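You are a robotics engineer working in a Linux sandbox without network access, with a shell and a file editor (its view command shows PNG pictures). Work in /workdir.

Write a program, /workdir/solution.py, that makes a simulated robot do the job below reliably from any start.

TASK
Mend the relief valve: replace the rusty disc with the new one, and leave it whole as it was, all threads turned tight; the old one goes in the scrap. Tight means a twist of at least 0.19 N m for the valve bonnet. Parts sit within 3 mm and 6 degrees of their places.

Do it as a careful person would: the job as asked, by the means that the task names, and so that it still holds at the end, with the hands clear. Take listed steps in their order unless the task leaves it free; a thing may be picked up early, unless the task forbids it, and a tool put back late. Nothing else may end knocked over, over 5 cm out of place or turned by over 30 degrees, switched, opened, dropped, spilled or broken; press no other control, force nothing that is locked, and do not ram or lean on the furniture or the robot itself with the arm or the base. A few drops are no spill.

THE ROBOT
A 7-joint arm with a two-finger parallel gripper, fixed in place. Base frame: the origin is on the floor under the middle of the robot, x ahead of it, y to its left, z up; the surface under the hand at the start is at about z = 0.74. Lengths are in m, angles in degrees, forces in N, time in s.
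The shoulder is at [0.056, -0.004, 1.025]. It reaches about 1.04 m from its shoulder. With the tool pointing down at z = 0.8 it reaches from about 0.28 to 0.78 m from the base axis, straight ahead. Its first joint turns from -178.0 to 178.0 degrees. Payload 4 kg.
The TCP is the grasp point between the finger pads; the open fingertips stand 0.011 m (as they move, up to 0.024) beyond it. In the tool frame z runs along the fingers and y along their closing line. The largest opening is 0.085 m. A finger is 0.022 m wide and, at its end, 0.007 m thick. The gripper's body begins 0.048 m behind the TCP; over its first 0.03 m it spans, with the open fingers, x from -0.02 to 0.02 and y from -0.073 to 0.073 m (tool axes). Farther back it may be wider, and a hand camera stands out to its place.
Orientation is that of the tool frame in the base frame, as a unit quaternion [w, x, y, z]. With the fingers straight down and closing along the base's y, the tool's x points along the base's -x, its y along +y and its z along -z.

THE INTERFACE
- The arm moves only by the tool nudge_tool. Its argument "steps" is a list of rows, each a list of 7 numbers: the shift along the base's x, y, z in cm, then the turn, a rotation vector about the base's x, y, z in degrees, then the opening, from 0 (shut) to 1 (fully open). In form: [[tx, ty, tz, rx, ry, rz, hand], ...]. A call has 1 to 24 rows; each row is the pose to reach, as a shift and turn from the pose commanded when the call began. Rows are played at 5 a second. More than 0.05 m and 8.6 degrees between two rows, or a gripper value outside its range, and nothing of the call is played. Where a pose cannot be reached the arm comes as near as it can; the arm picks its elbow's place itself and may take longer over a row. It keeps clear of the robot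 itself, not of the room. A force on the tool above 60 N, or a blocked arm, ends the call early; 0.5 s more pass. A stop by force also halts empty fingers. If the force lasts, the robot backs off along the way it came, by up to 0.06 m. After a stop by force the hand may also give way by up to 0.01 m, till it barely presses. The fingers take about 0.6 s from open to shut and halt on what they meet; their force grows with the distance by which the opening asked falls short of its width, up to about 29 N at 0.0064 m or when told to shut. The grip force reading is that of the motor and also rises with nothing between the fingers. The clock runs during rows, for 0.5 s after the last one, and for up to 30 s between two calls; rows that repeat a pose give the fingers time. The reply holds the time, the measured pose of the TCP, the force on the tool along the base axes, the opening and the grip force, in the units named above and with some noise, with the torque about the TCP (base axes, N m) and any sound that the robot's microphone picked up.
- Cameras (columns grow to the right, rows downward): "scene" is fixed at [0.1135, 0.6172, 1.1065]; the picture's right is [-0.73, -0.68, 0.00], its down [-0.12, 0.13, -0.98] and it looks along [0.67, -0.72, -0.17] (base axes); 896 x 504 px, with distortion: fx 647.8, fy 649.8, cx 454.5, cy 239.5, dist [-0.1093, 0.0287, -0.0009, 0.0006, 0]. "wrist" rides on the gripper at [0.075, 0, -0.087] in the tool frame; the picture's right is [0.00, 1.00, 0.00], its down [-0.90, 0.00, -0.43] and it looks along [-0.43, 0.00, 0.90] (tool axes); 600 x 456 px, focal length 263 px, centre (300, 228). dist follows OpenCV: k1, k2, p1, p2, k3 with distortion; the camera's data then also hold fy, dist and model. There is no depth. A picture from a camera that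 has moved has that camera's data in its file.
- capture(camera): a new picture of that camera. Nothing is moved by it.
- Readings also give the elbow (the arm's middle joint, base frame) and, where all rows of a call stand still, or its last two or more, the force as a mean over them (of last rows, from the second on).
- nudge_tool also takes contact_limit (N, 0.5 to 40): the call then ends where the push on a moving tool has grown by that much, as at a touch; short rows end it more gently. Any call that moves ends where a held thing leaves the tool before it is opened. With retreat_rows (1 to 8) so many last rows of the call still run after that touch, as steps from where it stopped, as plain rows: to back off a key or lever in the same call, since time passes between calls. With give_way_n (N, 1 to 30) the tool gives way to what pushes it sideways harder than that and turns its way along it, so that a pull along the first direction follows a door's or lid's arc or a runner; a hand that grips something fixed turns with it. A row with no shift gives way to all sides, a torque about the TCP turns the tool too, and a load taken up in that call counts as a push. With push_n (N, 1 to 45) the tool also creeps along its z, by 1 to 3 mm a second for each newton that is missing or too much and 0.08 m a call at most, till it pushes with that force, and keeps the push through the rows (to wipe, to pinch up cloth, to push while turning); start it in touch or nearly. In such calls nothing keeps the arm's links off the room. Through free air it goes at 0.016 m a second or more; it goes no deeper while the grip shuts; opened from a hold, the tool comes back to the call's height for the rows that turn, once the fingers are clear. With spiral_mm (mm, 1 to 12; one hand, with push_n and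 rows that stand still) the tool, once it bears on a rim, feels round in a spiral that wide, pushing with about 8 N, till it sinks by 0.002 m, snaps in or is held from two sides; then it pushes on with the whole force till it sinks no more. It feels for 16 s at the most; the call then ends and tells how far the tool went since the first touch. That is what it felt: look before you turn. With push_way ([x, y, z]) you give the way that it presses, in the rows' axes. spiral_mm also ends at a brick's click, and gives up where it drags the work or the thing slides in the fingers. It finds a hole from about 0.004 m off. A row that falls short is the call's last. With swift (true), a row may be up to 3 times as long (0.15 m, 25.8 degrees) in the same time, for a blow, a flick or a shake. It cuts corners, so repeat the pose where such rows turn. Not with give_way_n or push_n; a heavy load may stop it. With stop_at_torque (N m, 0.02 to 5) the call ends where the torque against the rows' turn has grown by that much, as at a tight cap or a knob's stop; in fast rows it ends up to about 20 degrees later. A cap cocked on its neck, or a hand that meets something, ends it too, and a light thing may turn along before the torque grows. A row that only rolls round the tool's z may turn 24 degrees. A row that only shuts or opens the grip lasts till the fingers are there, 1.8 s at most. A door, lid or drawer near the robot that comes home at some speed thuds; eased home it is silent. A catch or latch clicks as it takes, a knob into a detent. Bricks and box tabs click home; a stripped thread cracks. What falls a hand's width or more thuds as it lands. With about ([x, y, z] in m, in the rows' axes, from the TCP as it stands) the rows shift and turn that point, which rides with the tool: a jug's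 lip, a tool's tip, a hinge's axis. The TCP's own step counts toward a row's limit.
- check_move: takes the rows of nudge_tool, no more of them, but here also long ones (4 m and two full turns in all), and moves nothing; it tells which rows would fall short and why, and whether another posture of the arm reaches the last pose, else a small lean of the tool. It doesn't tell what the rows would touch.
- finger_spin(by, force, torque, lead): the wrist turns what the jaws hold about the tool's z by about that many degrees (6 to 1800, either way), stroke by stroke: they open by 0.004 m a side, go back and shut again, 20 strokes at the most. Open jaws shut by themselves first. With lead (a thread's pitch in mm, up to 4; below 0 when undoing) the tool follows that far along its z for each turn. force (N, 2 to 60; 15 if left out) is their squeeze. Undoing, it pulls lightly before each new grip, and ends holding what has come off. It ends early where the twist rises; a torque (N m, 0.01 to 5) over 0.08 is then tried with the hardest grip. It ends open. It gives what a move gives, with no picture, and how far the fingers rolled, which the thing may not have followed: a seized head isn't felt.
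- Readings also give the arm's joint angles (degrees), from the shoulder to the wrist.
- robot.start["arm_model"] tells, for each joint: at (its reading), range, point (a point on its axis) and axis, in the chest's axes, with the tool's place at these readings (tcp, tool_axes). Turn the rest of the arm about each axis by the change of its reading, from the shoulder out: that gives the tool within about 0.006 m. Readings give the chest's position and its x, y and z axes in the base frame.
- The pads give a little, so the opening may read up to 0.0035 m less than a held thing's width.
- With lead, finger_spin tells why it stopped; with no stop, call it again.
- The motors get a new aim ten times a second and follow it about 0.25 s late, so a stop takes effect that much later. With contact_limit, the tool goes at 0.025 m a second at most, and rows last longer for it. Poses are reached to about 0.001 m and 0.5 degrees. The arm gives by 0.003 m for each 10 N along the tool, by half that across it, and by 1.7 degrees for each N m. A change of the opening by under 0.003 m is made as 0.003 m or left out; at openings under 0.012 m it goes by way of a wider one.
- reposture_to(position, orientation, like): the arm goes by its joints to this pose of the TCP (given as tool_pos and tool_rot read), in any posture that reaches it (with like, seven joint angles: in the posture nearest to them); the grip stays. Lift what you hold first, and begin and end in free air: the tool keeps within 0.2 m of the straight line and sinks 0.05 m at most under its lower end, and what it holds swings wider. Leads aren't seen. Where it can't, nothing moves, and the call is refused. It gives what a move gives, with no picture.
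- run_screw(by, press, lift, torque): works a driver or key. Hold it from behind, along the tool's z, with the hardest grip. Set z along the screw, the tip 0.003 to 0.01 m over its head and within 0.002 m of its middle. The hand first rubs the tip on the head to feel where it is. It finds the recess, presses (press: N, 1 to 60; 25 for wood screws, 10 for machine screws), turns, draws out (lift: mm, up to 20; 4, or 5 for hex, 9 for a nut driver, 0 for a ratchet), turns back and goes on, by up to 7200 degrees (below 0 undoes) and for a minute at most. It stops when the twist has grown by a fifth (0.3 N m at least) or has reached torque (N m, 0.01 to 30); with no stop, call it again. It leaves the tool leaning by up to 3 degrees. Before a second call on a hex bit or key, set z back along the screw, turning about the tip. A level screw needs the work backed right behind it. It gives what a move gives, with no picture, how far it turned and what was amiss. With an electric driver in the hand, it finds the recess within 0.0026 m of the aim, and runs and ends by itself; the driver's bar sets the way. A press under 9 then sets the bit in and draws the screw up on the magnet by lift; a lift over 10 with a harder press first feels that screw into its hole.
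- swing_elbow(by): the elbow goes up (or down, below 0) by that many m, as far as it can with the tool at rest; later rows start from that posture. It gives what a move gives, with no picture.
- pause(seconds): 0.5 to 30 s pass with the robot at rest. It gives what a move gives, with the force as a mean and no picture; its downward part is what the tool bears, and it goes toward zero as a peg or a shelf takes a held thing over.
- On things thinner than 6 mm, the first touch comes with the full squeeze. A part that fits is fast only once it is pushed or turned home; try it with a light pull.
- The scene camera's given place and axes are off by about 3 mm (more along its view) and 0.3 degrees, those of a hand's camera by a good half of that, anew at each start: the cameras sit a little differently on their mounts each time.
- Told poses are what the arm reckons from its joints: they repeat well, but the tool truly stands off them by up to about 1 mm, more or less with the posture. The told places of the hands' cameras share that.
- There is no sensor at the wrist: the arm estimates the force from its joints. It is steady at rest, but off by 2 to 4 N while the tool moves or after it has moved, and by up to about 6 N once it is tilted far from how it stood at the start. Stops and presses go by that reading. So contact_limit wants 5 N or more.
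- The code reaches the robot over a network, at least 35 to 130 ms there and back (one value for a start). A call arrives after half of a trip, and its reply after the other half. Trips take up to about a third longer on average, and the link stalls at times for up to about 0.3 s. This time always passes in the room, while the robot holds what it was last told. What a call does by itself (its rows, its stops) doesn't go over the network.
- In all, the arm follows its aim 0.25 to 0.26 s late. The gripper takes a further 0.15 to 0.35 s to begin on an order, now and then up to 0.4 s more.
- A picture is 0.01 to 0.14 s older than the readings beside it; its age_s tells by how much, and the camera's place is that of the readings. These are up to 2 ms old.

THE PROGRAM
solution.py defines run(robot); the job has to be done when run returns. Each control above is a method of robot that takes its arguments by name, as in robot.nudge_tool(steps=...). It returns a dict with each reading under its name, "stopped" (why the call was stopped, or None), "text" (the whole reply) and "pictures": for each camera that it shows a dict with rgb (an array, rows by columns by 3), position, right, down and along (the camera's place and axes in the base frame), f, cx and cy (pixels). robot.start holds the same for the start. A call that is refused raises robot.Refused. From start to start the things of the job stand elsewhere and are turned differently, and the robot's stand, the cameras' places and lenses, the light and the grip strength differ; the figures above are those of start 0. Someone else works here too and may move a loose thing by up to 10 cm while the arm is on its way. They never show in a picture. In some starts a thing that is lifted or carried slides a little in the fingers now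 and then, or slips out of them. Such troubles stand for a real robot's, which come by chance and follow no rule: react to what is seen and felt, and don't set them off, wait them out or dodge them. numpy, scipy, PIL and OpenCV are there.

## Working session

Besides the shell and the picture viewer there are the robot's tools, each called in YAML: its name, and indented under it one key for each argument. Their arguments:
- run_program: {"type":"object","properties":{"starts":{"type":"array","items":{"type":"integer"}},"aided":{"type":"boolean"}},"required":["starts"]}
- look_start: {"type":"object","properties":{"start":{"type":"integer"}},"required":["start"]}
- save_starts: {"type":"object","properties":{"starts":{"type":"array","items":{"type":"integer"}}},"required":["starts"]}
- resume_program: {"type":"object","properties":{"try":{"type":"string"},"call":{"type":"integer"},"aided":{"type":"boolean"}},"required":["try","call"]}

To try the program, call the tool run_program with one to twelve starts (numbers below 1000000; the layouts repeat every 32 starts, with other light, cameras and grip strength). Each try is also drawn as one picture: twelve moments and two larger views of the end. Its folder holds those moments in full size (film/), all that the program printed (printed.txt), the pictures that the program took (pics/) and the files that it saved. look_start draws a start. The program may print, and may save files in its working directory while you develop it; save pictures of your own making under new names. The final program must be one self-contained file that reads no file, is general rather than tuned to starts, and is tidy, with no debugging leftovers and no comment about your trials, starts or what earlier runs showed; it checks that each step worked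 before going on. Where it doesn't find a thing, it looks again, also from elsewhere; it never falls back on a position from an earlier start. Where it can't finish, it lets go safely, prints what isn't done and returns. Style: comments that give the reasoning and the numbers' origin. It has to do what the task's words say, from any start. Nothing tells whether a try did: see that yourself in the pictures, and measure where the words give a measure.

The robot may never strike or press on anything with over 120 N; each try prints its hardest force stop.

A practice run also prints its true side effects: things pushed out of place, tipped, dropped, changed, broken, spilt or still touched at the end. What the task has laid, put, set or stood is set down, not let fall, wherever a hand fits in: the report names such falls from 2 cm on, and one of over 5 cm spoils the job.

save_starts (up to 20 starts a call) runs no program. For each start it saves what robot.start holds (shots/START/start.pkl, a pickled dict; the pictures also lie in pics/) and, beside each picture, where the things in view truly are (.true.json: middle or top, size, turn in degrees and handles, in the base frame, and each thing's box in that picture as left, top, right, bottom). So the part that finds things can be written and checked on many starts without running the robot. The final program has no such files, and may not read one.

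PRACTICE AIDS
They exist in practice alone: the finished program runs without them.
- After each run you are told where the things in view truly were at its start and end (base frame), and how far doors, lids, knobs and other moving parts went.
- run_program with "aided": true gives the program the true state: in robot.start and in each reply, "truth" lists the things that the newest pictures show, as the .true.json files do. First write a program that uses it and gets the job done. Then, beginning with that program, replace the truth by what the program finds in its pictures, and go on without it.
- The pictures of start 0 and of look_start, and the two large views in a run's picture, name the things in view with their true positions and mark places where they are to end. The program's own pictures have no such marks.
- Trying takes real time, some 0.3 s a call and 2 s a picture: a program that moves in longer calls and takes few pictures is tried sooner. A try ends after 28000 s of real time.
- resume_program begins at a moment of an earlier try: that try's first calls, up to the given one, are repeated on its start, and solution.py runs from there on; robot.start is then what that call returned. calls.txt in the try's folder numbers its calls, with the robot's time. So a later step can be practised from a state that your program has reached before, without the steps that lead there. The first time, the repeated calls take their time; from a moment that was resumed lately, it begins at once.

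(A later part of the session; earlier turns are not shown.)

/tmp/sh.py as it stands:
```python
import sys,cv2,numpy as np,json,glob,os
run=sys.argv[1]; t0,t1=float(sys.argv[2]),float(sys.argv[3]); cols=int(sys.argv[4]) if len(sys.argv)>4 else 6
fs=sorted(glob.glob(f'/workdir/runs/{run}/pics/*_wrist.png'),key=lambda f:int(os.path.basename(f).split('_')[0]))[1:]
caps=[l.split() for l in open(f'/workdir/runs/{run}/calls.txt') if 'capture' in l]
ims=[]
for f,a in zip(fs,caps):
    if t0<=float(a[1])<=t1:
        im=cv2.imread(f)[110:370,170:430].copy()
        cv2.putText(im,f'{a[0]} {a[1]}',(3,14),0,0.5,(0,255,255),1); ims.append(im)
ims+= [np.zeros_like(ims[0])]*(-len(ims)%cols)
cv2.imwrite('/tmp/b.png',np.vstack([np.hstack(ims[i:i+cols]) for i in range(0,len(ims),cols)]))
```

View /tmp/b.png

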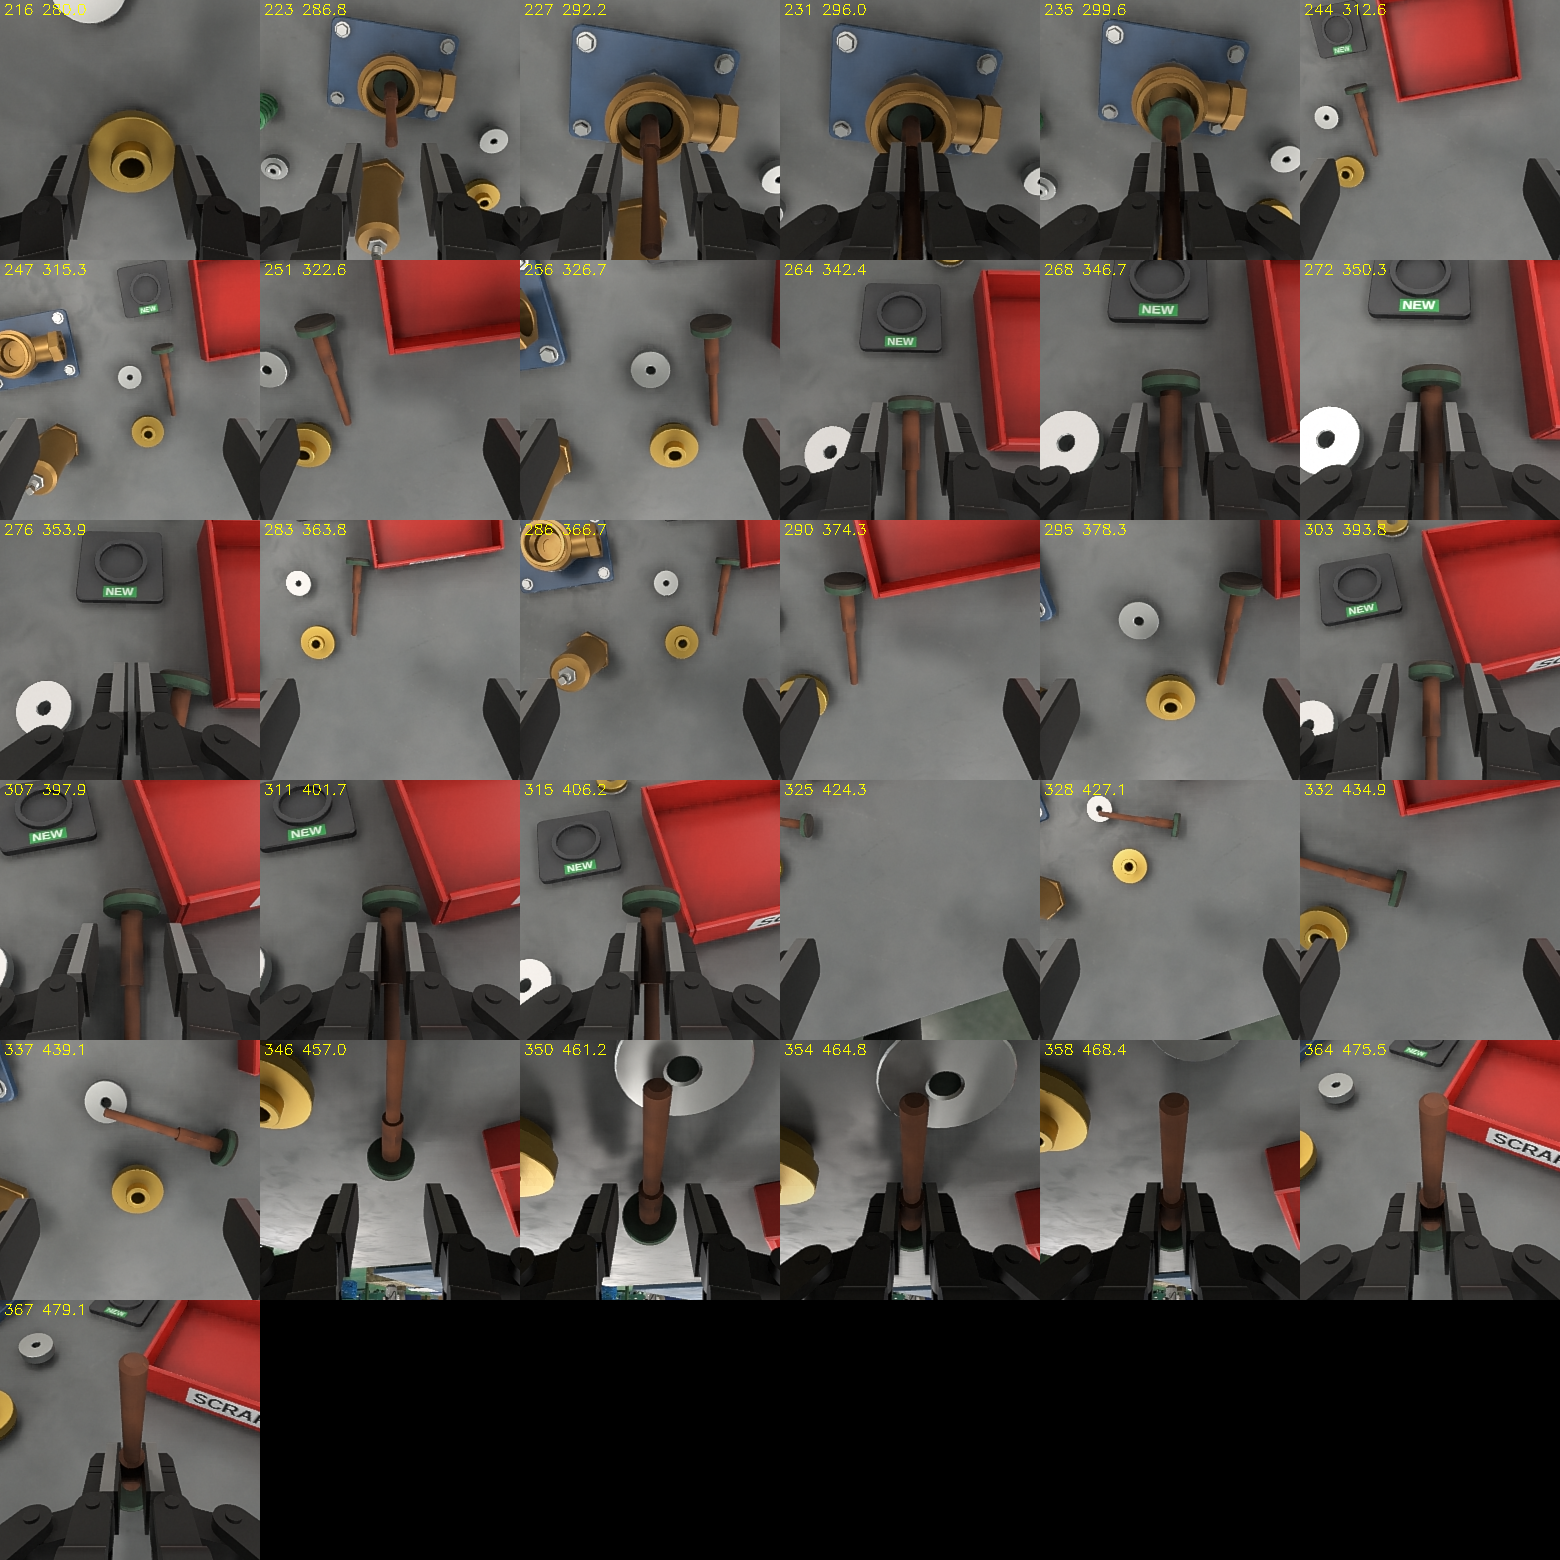

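run_program:
  starts: [212,213,214,215,216,217,218,219,220,221]

```text
start 212: the program ran to its end; ended at 632 s after 463 calls; force stops 0; side effects: none; picture: runs/035_start212/film.png
truly, at the start (base frame, m): new disc middle [0.693, -0.06, 0.792], turned 37.0 degrees; valve bonnet middle [0.68, 0.05, 0.858], turned -90.0 degrees; scrap top [0.69, -0.26, 0.744], turned -90.0 degrees
truly, at the end (base frame, m): valve bonnet middle [0.68, 0.05, 0.858], turned -75.0 degrees; rusty disc middle [0.691, -0.26, 0.796], turned -117.0 degrees; scrap top [0.69, -0.26, 0.744], turned -90.0 degrees; relief valve leaflet middle [0.982, 0.082, 0.873], turned -76.0 degrees; scrap tray middle [0.69, -0.26, 0.755], turned -90.0 degrees
The valve has its new disc and is tight; the rusty disc is in the scrap.

start 213: the program ran to its end; ended at 671 s after 463 calls; force stops 0; side effects: none; picture: runs/035_start213/film.png
truly, at the start (base frame, m): new disc middle [0.646, -0.098, 0.792], turned 95.0 degrees; valve bonnet middle [0.68, 0.05, 0.858], turned -90.0 degrees; scrap top [0.69, -0.26, 0.744], turned -90.0 degrees
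truly, at the end (base frame, m): valve bonnet middle [0.68, 0.05, 0.858], turned -83.0 degrees; rusty disc middle [0.69, -0.26, 0.796], turned -116.0 degrees; scrap top [0.69, -0.26, 0.744], turned -90.0 degrees; relief valve leaflet middle [0.935, -0.074, 0.873], turned -85.0 degrees; scrap tray middle [0.69, -0.26, 0.755], turned -90.0 degrees
The valve has its new disc and is tight; the rusty disc is in the scrap.

start 214: the program ran to its end; ended at 774 s after 553 calls; force stops 0; side effects: none; picture: runs/035_start214/film.png
truly, at the start (base frame, m): new disc middle [0.703, 0.153, 0.792], turned 77.0 degrees; valve bonnet middle [0.68, 0.05, 0.858], turned -90.0 degrees; scrap top [0.69, -0.26, 0.744], turned -90.0 degrees
truly, at the end (base frame, m): valve bonnet middle [0.68, 0.05, 0.858], turned -75.0 degrees; rusty disc middle [0.691, -0.259, 0.796], turned -114.0 degrees; scrap top [0.69, -0.26, 0.744], turned -90.0 degrees; relief valve leaflet middle [0.934, 0.091, 0.873], turned -94.0 degrees; scrap tray middle [0.69, -0.26, 0.755], turned -90.0 degrees
Trouble after 307 s: the rusty disc has slid in the fingers.
Trouble after 386 s: the new disc has slid in the fingers.
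The valve has its new disc and is tight; the rusty disc is in the scrap.

start 215: the program ran to its end; ended at 673 s after 464 calls; force stops 0; side effects: none; picture: runs/035_start215/film.png
truly, at the start (base frame, m): new disc middle [0.593, 0.08, 0.792], turned 121.0 degrees; valve bonnet middle [0.73, 0.15, 0.858], turned -90.0 degrees; scrap top [0.74, -0.16, 0.744], turned -90.0 degrees
truly, at the end (base frame, m): valve bonnet middle [0.73, 0.15, 0.858], turned -88.0 degrees; rusty disc middle [0.74, -0.16, 0.796], turned -116.0 degrees; scrap top [0.74, -0.16, 0.744], turned -90.0 degrees; relief valve leaflet middle [1.026, 0.28, 0.873], turned -106.0 degrees; scrap tray middle [0.74, -0.16, 0.755], turned -90.0 degrees
The valve has its new disc and is tight; the rusty disc is in the scrap.

start 216: the program ran to its end; ended at 650 s after 465 calls; force stops 0; side effects: none; picture: runs/035_start216/film.png
truly, at the start (base frame, m): new disc middle [0.723, 0.154, 0.792], turned -104.0 degrees; valve bonnet middle [0.68, 0.05, 0.858], turned -90.0 degrees; scrap top [0.69, -0.26, 0.744], turned -90.0 degrees; scrap tray middle [0.69, -0.26, 0.755], turned -90.0 degrees
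truly, at the end (base frame, m): valve bonnet middle [0.68, 0.05, 0.858], turned -73.0 degrees; rusty disc middle [0.691, -0.26, 0.796], turned -117.0 degrees; scrap top [0.69, -0.26, 0.744], turned -90.0 degrees; relief valve leaflet middle [0.916, 0.183, 0.873], turned -81.0 degrees; scrap tray middle [0.69, -0.26, 0.755], turned -90.0 degrees
The valve has its new disc and is tight; the rusty disc is in the scrap.

start 217: the program ran to its end; ended at 636 s after 464 calls; force stops 0; side effects: none; picture: runs/035_start217/film.png
truly, at the start (base frame, m): new disc middle [0.629, -0.087, 0.792], turned 163.0 degrees; valve bonnet middle [0.68, 0.05, 0.858], turned -90.0 degrees; scrap top [0.69, -0.26, 0.744], turned -90.0 degrees
truly, at the end (base frame, m): valve bonnet middle [0.68, 0.05, 0.858], turned -85.0 degrees; rusty disc middle [0.691, -0.26, 0.796], turned -117.0 degrees; scrap top [0.69, -0.26, 0.744], turned -90.0 degrees; relief valve leaflet middle [0.987, -0.078, 0.873], turned -86.0 degrees; scrap tray middle [0.69, -0.26, 0.755], turned -90.0 degrees
The valve has its new disc and is tight; the rusty disc is in the scrap.

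start 218: the program ran to its end; ended at 685 s after 464 calls; force stops 0; side effects: none; picture: runs/035_start218/film.png
truly, at the start (base frame, m): new disc middle [0.569, 0.036, 0.792], turned 67.0 degrees; valve bonnet middle [0.68, 0.2, 0.858], turned -90.0 degrees; scrap top [0.69, -0.11, 0.744], turned -90.0 degrees
truly, at the end (base frame, m): valve bonnet middle [0.68, 0.2, 0.858], turned -89.0 degrees; rusty disc middle [0.691, -0.11, 0.796], turned -118.0 degrees; scrap top [0.69, -0.11, 0.744], turned -90.0 degrees; relief valve leaflet middle [0.988, 0.163, 0.873], turned -90.0 degrees; scrap tray middle [0.69, -0.11, 0.755], turned -90.0 degrees
The valve has its new disc and is tight; the rusty disc is in the scrap.

start 219: the program ran to its end; ended at 800 s after 608 calls; force stops 0; side effects: none; picture: runs/035_start219/film.png
truly, at the start (base frame, m): new disc middle [0.565, 0.102, 0.792], turned -5.0 degrees; valve bonnet middle [0.68, 0.05, 0.858], turned -90.0 degrees; scrap top [0.69, -0.26, 0.744], turned -90.0 degrees
truly, at the end (base frame, m): valve bonnet middle [0.68, 0.05, 0.858], turned -73.0 degrees; rusty disc middle [0.69, -0.262, 0.796], turned -116.0 degrees; scrap top [0.69, -0.26, 0.744], turned -90.0 degrees; relief valve leaflet middle [0.958, -0.056, 0.873], turned -73.0 degrees; scrap tray middle [0.69, -0.26, 0.755], turned -90.0 degrees
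Trouble after 411 s: the new disc does not go in.
Trouble after 524 s: stopped in row 4: the held thing left the tool; the commanded pose is now the measured one.
The valve has its new disc and is tight; the rusty disc is in the scrap.

start 220: the program ran to its end; ended at 644 s after 464 calls; force stops 0; side effects: none; picture: runs/035_start220/film.png
truly, at the start (base frame, m): new disc middle [0.681, 0.047, 0.792], turned 28.0 degrees; valve bonnet middle [0.68, 0.15, 0.858], turned -90.0 degrees; scrap top [0.69, -0.16, 0.744], turned -90.0 degrees; scrap tray middle [0.69, -0.16, 0.755], turned -90.0 degrees
truly, at the end (base frame, m): valve bonnet middle [0.68, 0.15, 0.858], turned -69.0 degrees; rusty disc middle [0.69, -0.161, 0.796], turned -118.0 degrees; scrap top [0.69, -0.16, 0.744], turned -90.0 degrees; relief valve leaflet middle [0.933, 0.176, 0.873], turned -97.0 degrees; scrap tray middle [0.69, -0.16, 0.755], turned -90.0 degrees
The valve has its new disc and is tight; the rusty disc is in the scrap.

start 221: the program ran to its end; ended at 663 s after 465 calls; force stops 0; side effects: none; picture: runs/035_start221/film.png
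truly, at the start (base frame, m): new disc middle [0.766, 0.043, 0.792], turned -11.0 degrees; valve bonnet middle [0.68, 0.1, 0.858], turned -90.0 degrees; scrap top [0.69, -0.21, 0.744], turned -90.0 degrees
truly, at the end (base frame, m): valve bonnet middle [0.68, 0.1, 0.858], turned -74.0 degrees; rusty disc middle [0.691, -0.21, 0.796], turned -117.0 degrees; scrap top [0.69, -0.21, 0.744], turned -90.0 degrees; relief valve leaflet middle [0.957, 0.074, 0.873], turned -87.0 degrees; scrap tray middle [0.69, -0.21, 0.755], turned -90.0 degrees
The valve has its new disc and is tight; the rusty disc is in the scrap.
```

run_program:
  starts: [222,223,224,225,226,227,228,229,230,231]

```text
start 222: the program ran to its end; ended at 684 s after 463 calls; force stops 0; side effects: none; picture: runs/036_start222/film.png
truly, at the start (base frame, m): new disc middle [0.533, 0.077, 0.792], turned -125.0 degrees; valve bonnet middle [0.68, 0.15, 0.858], turned -90.0 degrees; scrap top [0.69, -0.16, 0.744], turned -90.0 degrees; scrap tray middle [0.69, -0.16, 0.755], turned -90.0 degrees
truly, at the end (base frame, m): valve bonnet middle [0.68, 0.15, 0.858], turned -84.0 degrees; rusty disc middle [0.69, -0.159, 0.796], turned -118.0 degrees; scrap top [0.69, -0.16, 0.744], turned -90.0 degrees; relief valve leaflet middle [0.888, 0.181, 0.873], turned -87.0 degrees; scrap tray middle [0.69, -0.16, 0.755], turned -90.0 degrees
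The valve has its new disc and is tight; the rusty disc is in the scrap.

start 223: the program ran to its end; ended at 1012 s after 710 calls; force stops 0; side effects: none; picture: runs/036_start223/film.png
truly, at the start (base frame, m): new disc middle [0.781, 0.129, 0.792], turned -109.0 degrees; valve bonnet middle [0.68, 0.15, 0.858], turned -90.0 degrees; scrap top [0.733, -0.124, 0.744], turned -171.0 degrees
truly, at the end (base frame, m): valve bonnet middle [0.68, 0.15, 0.858], turned -74.0 degrees; rusty disc middle [0.735, -0.126, 0.796], turned -114.0 degrees; scrap top [0.733, -0.124, 0.744], turned -171.0 degrees; scrap tray middle [0.733, -0.124, 0.755], turned -171.0 degrees; relief valve leaflet middle [0.996, 0.284, 0.873], turned -100.0 degrees
Trouble after 501 s: stopped in row 6: the held thing left the tool; the commanded pose is now the measured one.
Trouble after 691 s: stopped in row 5: the held thing left the tool; the commanded pose is now the measured one.
Trouble after 802 s: the bonnet has slid in the fingers.
The valve has its new disc and is tight; the rusty disc is in the scrap.

start 224: the program ran to its end; ended at 885 s after 640 calls; force stops 0; side effects: none; picture: runs/036_start224/film.png
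truly, at the start (base frame, m): new disc middle [0.705, 0.163, 0.792], turned 19.0 degrees; valve bonnet middle [0.73, 0.05, 0.858], turned -90.0 degrees; scrap top [0.74, -0.26, 0.744], turned -90.0 degrees
truly, at the end (base frame, m): valve bonnet middle [0.73, 0.05, 0.858], turned -86.0 degrees; rusty disc middle [0.74, -0.26, 0.796], turned -115.0 degrees; scrap top [0.74, -0.26, 0.744], turned -90.0 degrees; relief valve leaflet middle [1.058, 0.061, 0.873], turned -87.0 degrees; scrap tray middle [0.74, -0.26, 0.755], turned -90.0 degrees
Trouble after 368 s: stopped in row 3: the held thing left the tool; the commanded pose is now the measured one.
Trouble after 465 s: stopped in row 8: the held thing left the tool; the commanded pose is now the measured one.
Trouble after 508 s: stopped in row 4: the held thing left the tool; the commanded pose is now the measured one.
Trouble after 662 s: stopped in row 5: the held thing left the tool; the commanded pose is now the measured one.
Trouble after 712 s: the bonnet has slid in the fingers.
The valve has its new disc and is tight; the rusty disc is in the scrap.

start 225: the program ran to its end; ended at 700 s after 499 calls; force stops 0; side effects: none; picture: runs/036_start225/film.png
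truly, at the start (base frame, m): new disc middle [0.6, 0.112, 0.792], turned -165.0 degrees; valve bonnet middle [0.72, 0.05, 0.858], turned 90.0 degrees; scrap top [0.71, 0.36, 0.744], turned 90.0 degrees; relief valve leaflet middle [0.392, -0.044, 0.873], turned 91.0 degrees
truly, at the end (base frame, m): valve bonnet middle [0.72, 0.05, 0.858], turned 109.0 degrees; rusty disc middle [0.709, 0.359, 0.796], turned 115.0 degrees; scrap top [0.71, 0.36, 0.744], turned 90.0 degrees; relief valve leaflet middle [0.392, -0.044, 0.873], turned 91.0 degrees; scrap tray middle [0.71, 0.36, 0.755], turned 90.0 degrees
Trouble after 336 s: the new disc has slid in the fingers.
The valve has its new disc and is tight; the rusty disc is in the scrap.

start 226: the program ran to its end; ended at 710 s after 473 calls; force stops 0; side effects: none; picture: runs/036_start226/film.png
truly, at the start (base frame, m): new disc middle [0.542, 0.095, 0.792], turned 53.0 degrees; valve bonnet middle [0.72, -0.15, 0.858], turned 90.0 degrees; scrap top [0.71, 0.16, 0.744], turned 90.0 degrees; relief valve leaflet middle [0.433, -0.229, 0.873], turned 83.0 degrees
truly, at the end (base frame, m): valve bonnet middle [0.72, -0.15, 0.858], turned 123.0 degrees; rusty disc middle [0.71, 0.16, 0.796], turned 117.0 degrees; scrap top [0.71, 0.16, 0.744], turned 90.0 degrees; relief valve leaflet middle [0.433, -0.229, 0.873], turned 83.0 degrees; scrap tray middle [0.71, 0.16, 0.755], turned 90.0 degrees
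The valve has its new disc and is tight; the rusty disc is in the scrap.

start 227: the program ran to its end; ended at 696 s after 491 calls; force stops 0; side effects: none; picture: runs/036_start227/film.png
truly, at the start (base frame, m): new disc middle [0.555, -0.034, 0.792], turned -3.0 degrees; valve bonnet middle [0.68, 0.05, 0.858], turned -90.0 degrees; scrap top [0.69, -0.26, 0.744], turned -90.0 degrees
truly, at the end (base frame, m): valve bonnet middle [0.68, 0.05, 0.858], turned -75.0 degrees; rusty disc middle [0.691, -0.259, 0.796], turned -116.0 degrees; scrap top [0.69, -0.26, 0.744], turned -90.0 degrees; relief valve leaflet middle [0.945, 0.06, 0.873], turned -105.0 degrees; scrap tray middle [0.69, -0.26, 0.755], turned -90.0 degrees
Trouble after 362 s: the spindle guide is not where it was.
The valve has its new disc and is tight; the rusty disc is in the scrap.

start 228: the program ran to its end; ended at 721 s after 540 calls; force stops 0; side effects: none; picture: runs/036_start228/film.png
truly, at the start (base frame, m): new disc middle [0.62, 0.295, 0.792], turned -122.0 degrees; valve bonnet middle [0.68, 0.2, 0.858], turned -90.0 degrees; scrap top [0.69, -0.11, 0.744], turned -90.0 degrees; scrap tray middle [0.69, -0.11, 0.755], turned -90.0 degrees
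truly, at the end (base frame, m): valve bonnet middle [0.68, 0.2, 0.858], turned 29.0 degrees; rusty disc middle [0.691, -0.11, 0.796], turned -118.0 degrees; scrap top [0.69, -0.11, 0.744], turned -90.0 degrees; relief valve leaflet middle [0.929, 0.237, 0.873], turned -101.0 degrees; scrap tray middle [0.69, -0.11, 0.755], turned -90.0 degrees
Trouble after 365 s: stopped in row 12: the held thing left the tool; the commanded pose is now the measured one.
Trouble after 443 s: the lower spring plate is not where it was.
The valve has its new disc and is tight; the rusty disc is in the scrap.

start 229: the program ran to its end; ended at 646 s after 465 calls; force stops 0; side effects: none; picture: runs/036_start229/film.png
truly, at the start (base frame, m): new disc middle [0.555, 0.1, 0.792], turned 174.0 degrees; valve bonnet middle [0.68, 0.1, 0.858], turned -90.0 degrees; scrap top [0.69, -0.21, 0.744], turned -90.0 degrees
truly, at the end (base frame, m): valve bonnet middle [0.68, 0.1, 0.858], turned -71.0 degrees; rusty disc middle [0.692, -0.211, 0.795], turned -116.0 degrees; scrap top [0.69, -0.21, 0.744], turned -90.0 degrees; relief valve leaflet middle [0.936, 0.19, 0.873], turned -73.0 degrees; scrap tray middle [0.69, -0.21, 0.755], turned -90.0 degrees
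The valve has its new disc and is tight; the rusty disc is in the scrap.

start 230: the program ran to its end; ended at 647 s after 464 calls; force stops 0; side effects: none; picture: runs/036_start230/film.png
truly, at the start (base frame, m): new disc middle [0.724, -0.001, 0.792], turned -168.0 degrees; valve bonnet middle [0.68, 0.1, 0.858], turned -90.0 degrees; scrap top [0.69, -0.21, 0.744], turned -90.0 degrees
truly, at the end (base frame, m): valve bonnet middle [0.68, 0.1, 0.858], turned -80.0 degrees; rusty disc middle [0.691, -0.209, 0.796], turned -117.0 degrees; scrap top [0.69, -0.21, 0.744], turned -90.0 degrees; relief valve leaflet middle [0.958, 0.18, 0.873], turned -106.0 degrees; scrap tray middle [0.69, -0.21, 0.755], turned -90.0 degrees
The valve has its new disc and is tight; the rusty disc is in the scrap.

start 231: the program ran to its end; ended at 681 s after 464 calls; force stops 0; side effects: none; picture: runs/036_start231/film.png
truly, at the start (base frame, m): new disc middle [0.609, 0.027, 0.792], turned 169.0 degrees; valve bonnet middle [0.68, 0.1, 0.858], turned -90.0 degrees; scrap top [0.69, -0.21, 0.744], turned -90.0 degrees
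truly, at the end (base frame, m): valve bonnet middle [0.68, 0.1, 0.858], turned -72.0 degrees; rusty disc middle [0.69, -0.21, 0.796], turned -117.0 degrees; scrap top [0.69, -0.21, 0.744], turned -90.0 degrees; relief valve leaflet middle [0.903, 0.173, 0.873], turned -69.0 degrees; scrap tray middle [0.69, -0.21, 0.755], turned -90.0 degrees
The valve has its new disc and is tight; the rusty disc is in the scrap.
```

```bash
cd /workdir && python3 /tmp/sh.py 035_start219 340 660 8
```

```text
(no output)
```

View /tmp/b.png

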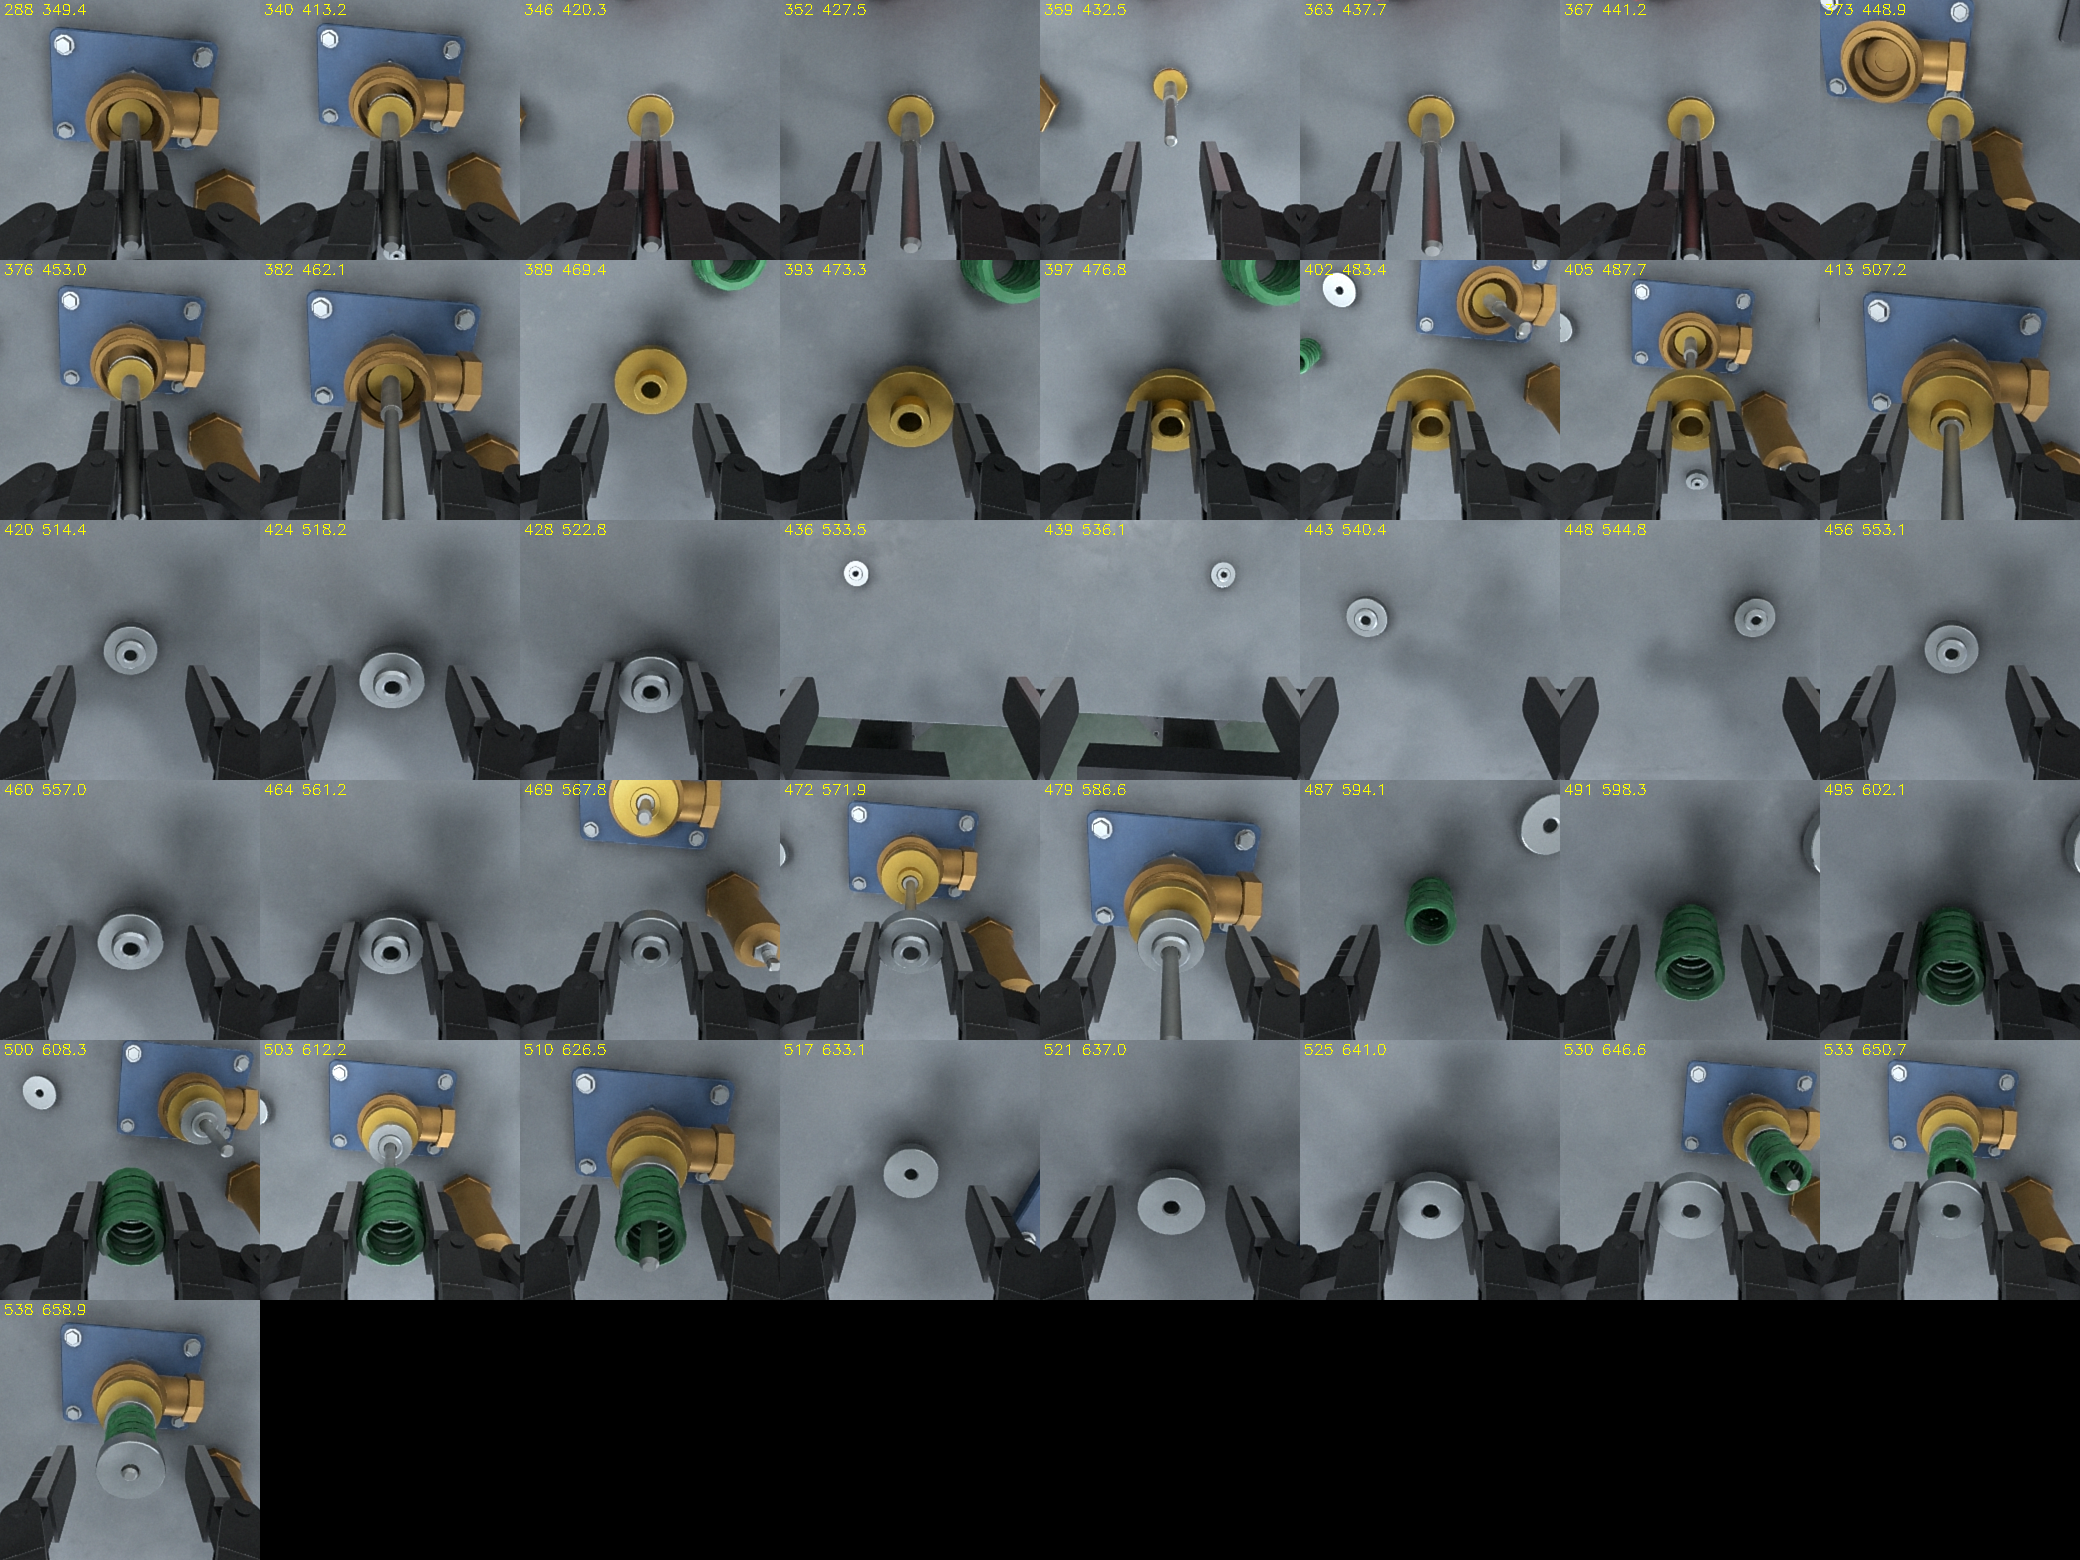

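```bash
cd /workdir && cat > /tmp/ends.py <<'E'
import glob,cv2,numpy as np,re
ims=[]
for d in sorted(glob.glob('/workdir/runs/03[456]_start2*'),key=lambda s:int(s.split('start')[1])):
    im=cv2.imread(d+'/film.png')[400:590,960:1280].copy()
    im=cv2.resize(im,(400,238),interpolation=cv2.INTER_CUBIC)
    cv2.putText(im,d.split('start')[1],(340,230),0,0.7,(0,255,255),2); ims.append(im)
cv2.imwrite('/tmp/ends.png',np.vstack([np.hstack(ims[i:i+4]) for i in range(0,len(ims),4)]))
E
python3 /tmp/ends.py; grep -c finger_spin runs/03[456]_start2*/calls.txt | tr '\n' ' '
```

```text
runs/034_start200/calls.txt:2 runs/034_start201/calls.txt:2 runs/034_start202/calls.txt:2 runs/034_start203/calls.txt:2 runs/034_start204/calls.txt:2 runs/034_start205/calls.txt:2 runs/034_start206/calls.txt:2 runs/034_start207/calls.txt:2 runs/034_start208/calls.txt:2 runs/034_start209/calls.txt:2 runs/034_start210/calls.txt:2 runs/034_start211/calls.txt:2 runs/035_start212/calls.txt:2 runs/035_start213/calls.txt:2 runs/035_start214/calls.txt:2 runs/035_start215/calls.txt:2 runs/035_start216/calls.txt:2 runs/035_start217/calls.txt:2 runs/035_start218/calls.txt:2 runs/035_start219/calls.txt:2 runs/035_start220/calls.txt:2 runs/035_start221/calls.txt:2 runs/036_start222/calls.txt:2 runs/036_start223/calls.txt:2 runs/036_start224/calls.txt:2 runs/036_start225/calls.txt:2 runs/036_start226/calls.txt:2 runs/036_start227/calls.txt:2 runs/036_start228/calls.txt:2 runs/036_start229/calls.txt:2 runs/036_start230/calls.txt:2 runs/036_start231/calls.txt:2 
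```

View /tmp/ends.png

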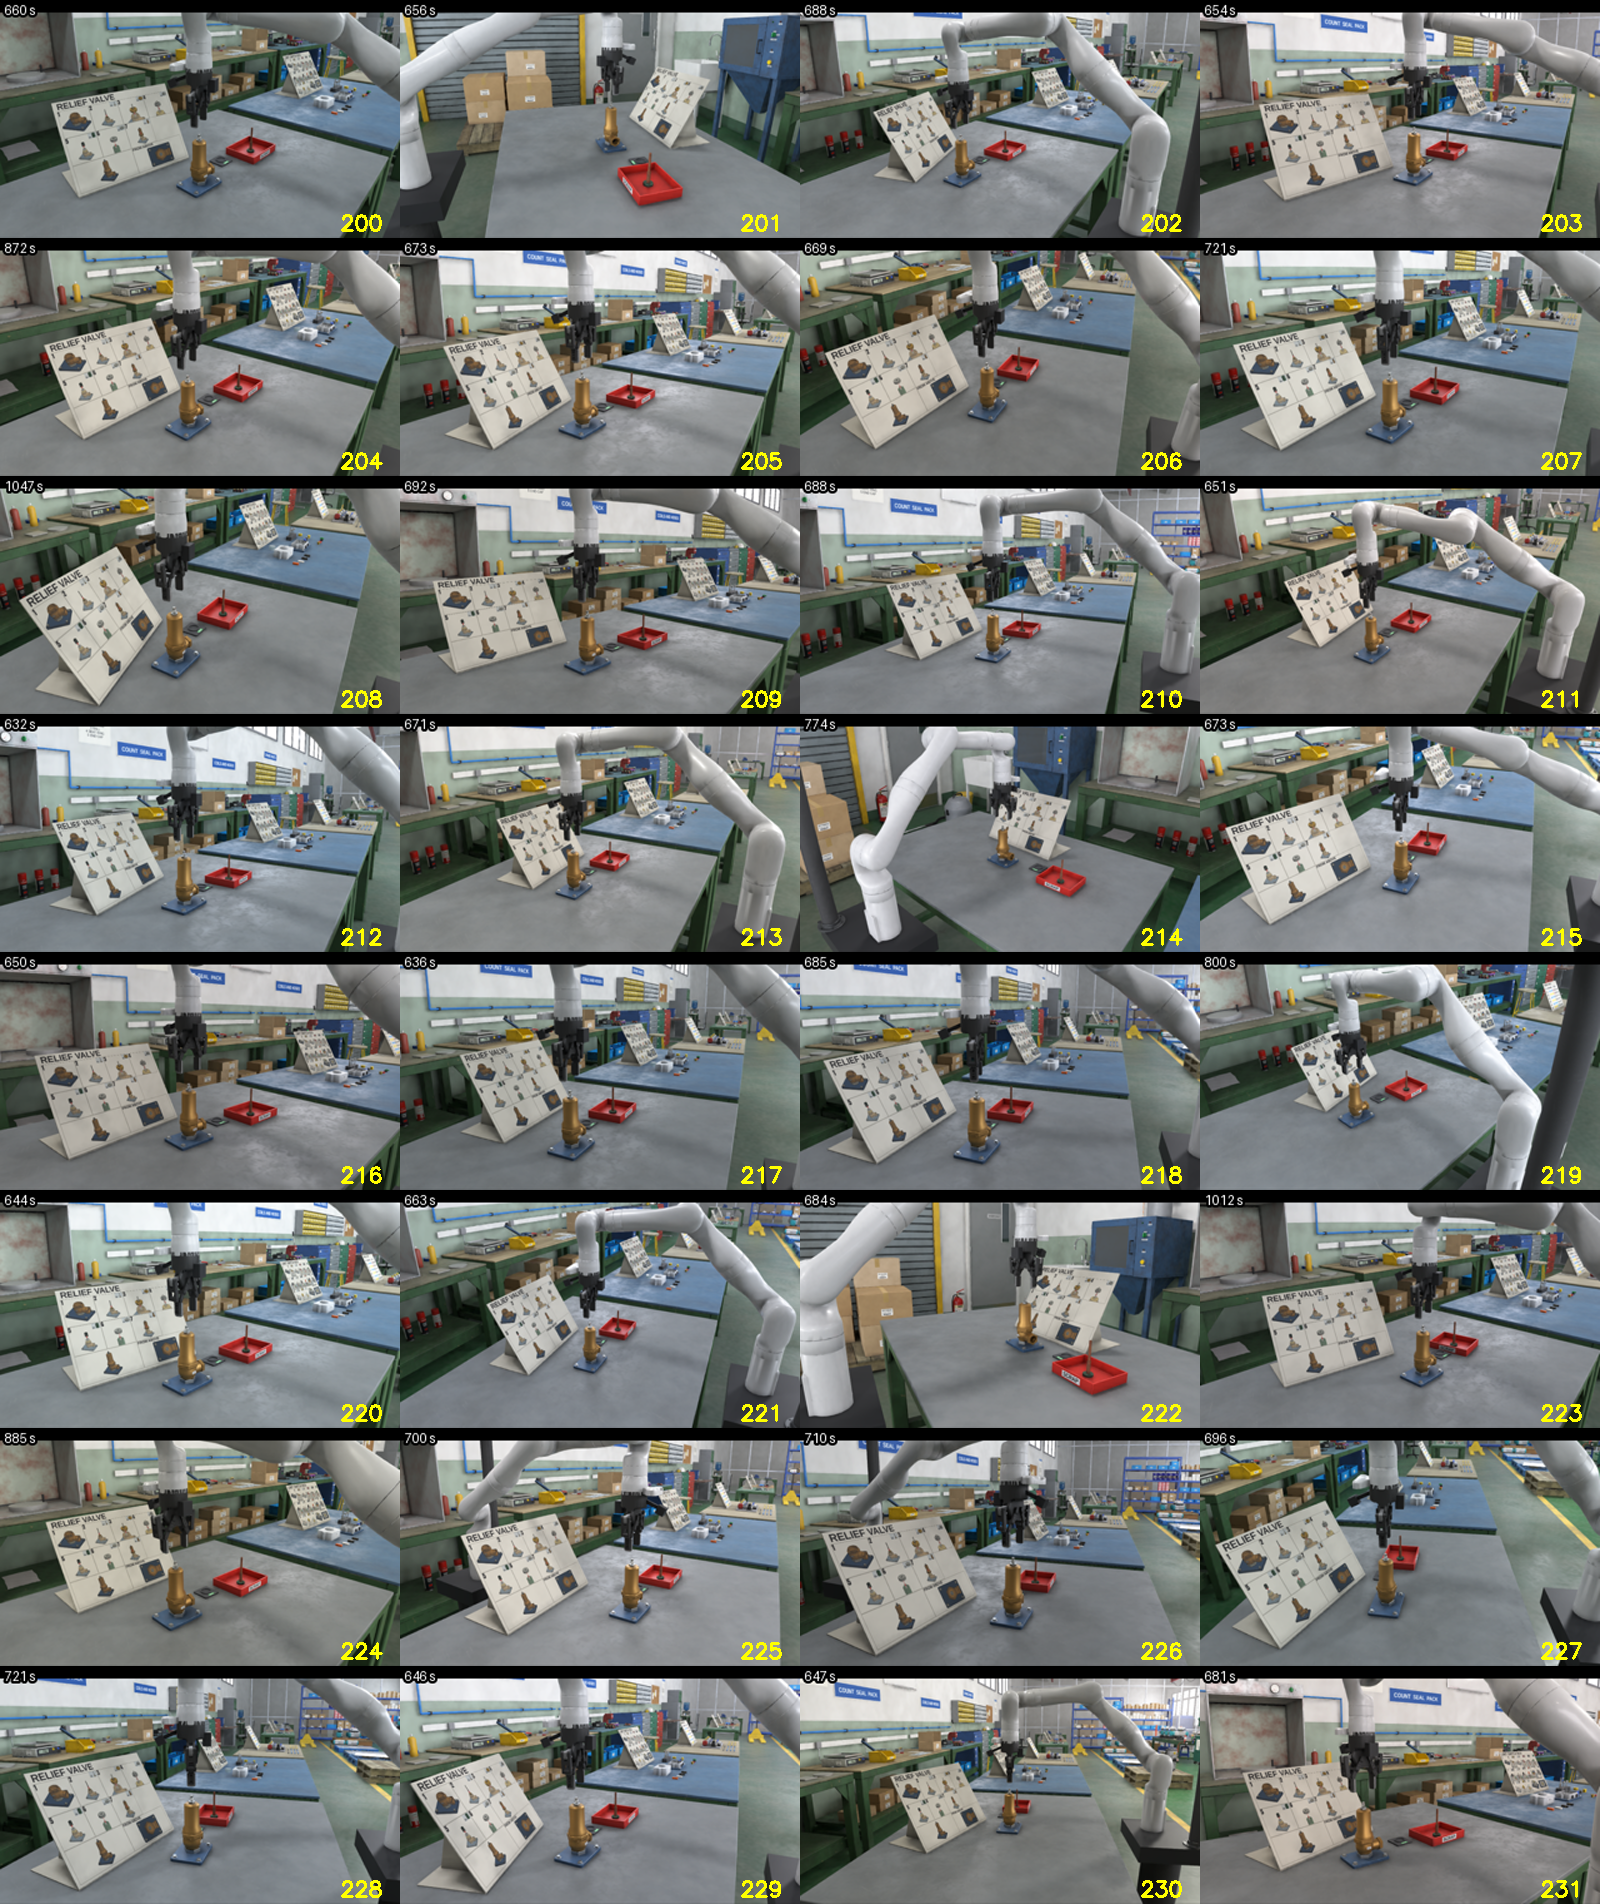

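```bash
cd /workdir && python3 /tmp/sh.py 036_start224 340 760 10 && python3 -c "
import cv2;im=cv2.imread('/tmp/b.png');cv2.imwrite('/tmp/b224.png',cv2.resize(im,None,fx=0.75,fy=0.75,interpolation=cv2.INTER_AREA))" && python3 /tmp/sh.py 036_start223 430 860 10 && python3 -c "
import cv2;im=cv2.imread('/tmp/b.png');cv2.imwrite('/tmp/b223.png',cv2.resize(im,None,fx=0.75,fy=0.75,interpolation=cv2.INTER_AREA))" && python3 /tmp/sh.py 036_start228 340 610 10 && python3 -c "
import cv2;im=cv2.imread('/tmp/b.png');cv2.imwrite('/tmp/b228.png',cv2.resize(im,None,fx=0.75,fy=0.75,interpolation=cv2.INTER_AREA))"; cmp solution.py runs/036_start231/solution.py && echo same file; grep -h Trouble runs/03[456]_start2*/printed.txt | sed 's/Trouble after [0-9]* s: //; s/stopped in row [0-9]*: //' | sort | uniq -c
```

```text
same file
      2 the bonnet has slid in the fingers.
     11 the held thing left the tool; the commanded pose is now the measured one.
      1 the lower spring plate is not where it was.
      1 the new disc does not go in.
      2 the new disc has slid in the fingers.
      1 the rusty disc has left the hand.
      1 the rusty disc has slid in the fingers.
      2 the spindle guide has slid in the fingers.
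      1 the spindle guide is not where it was.
      1 the spring is not where it was.
```

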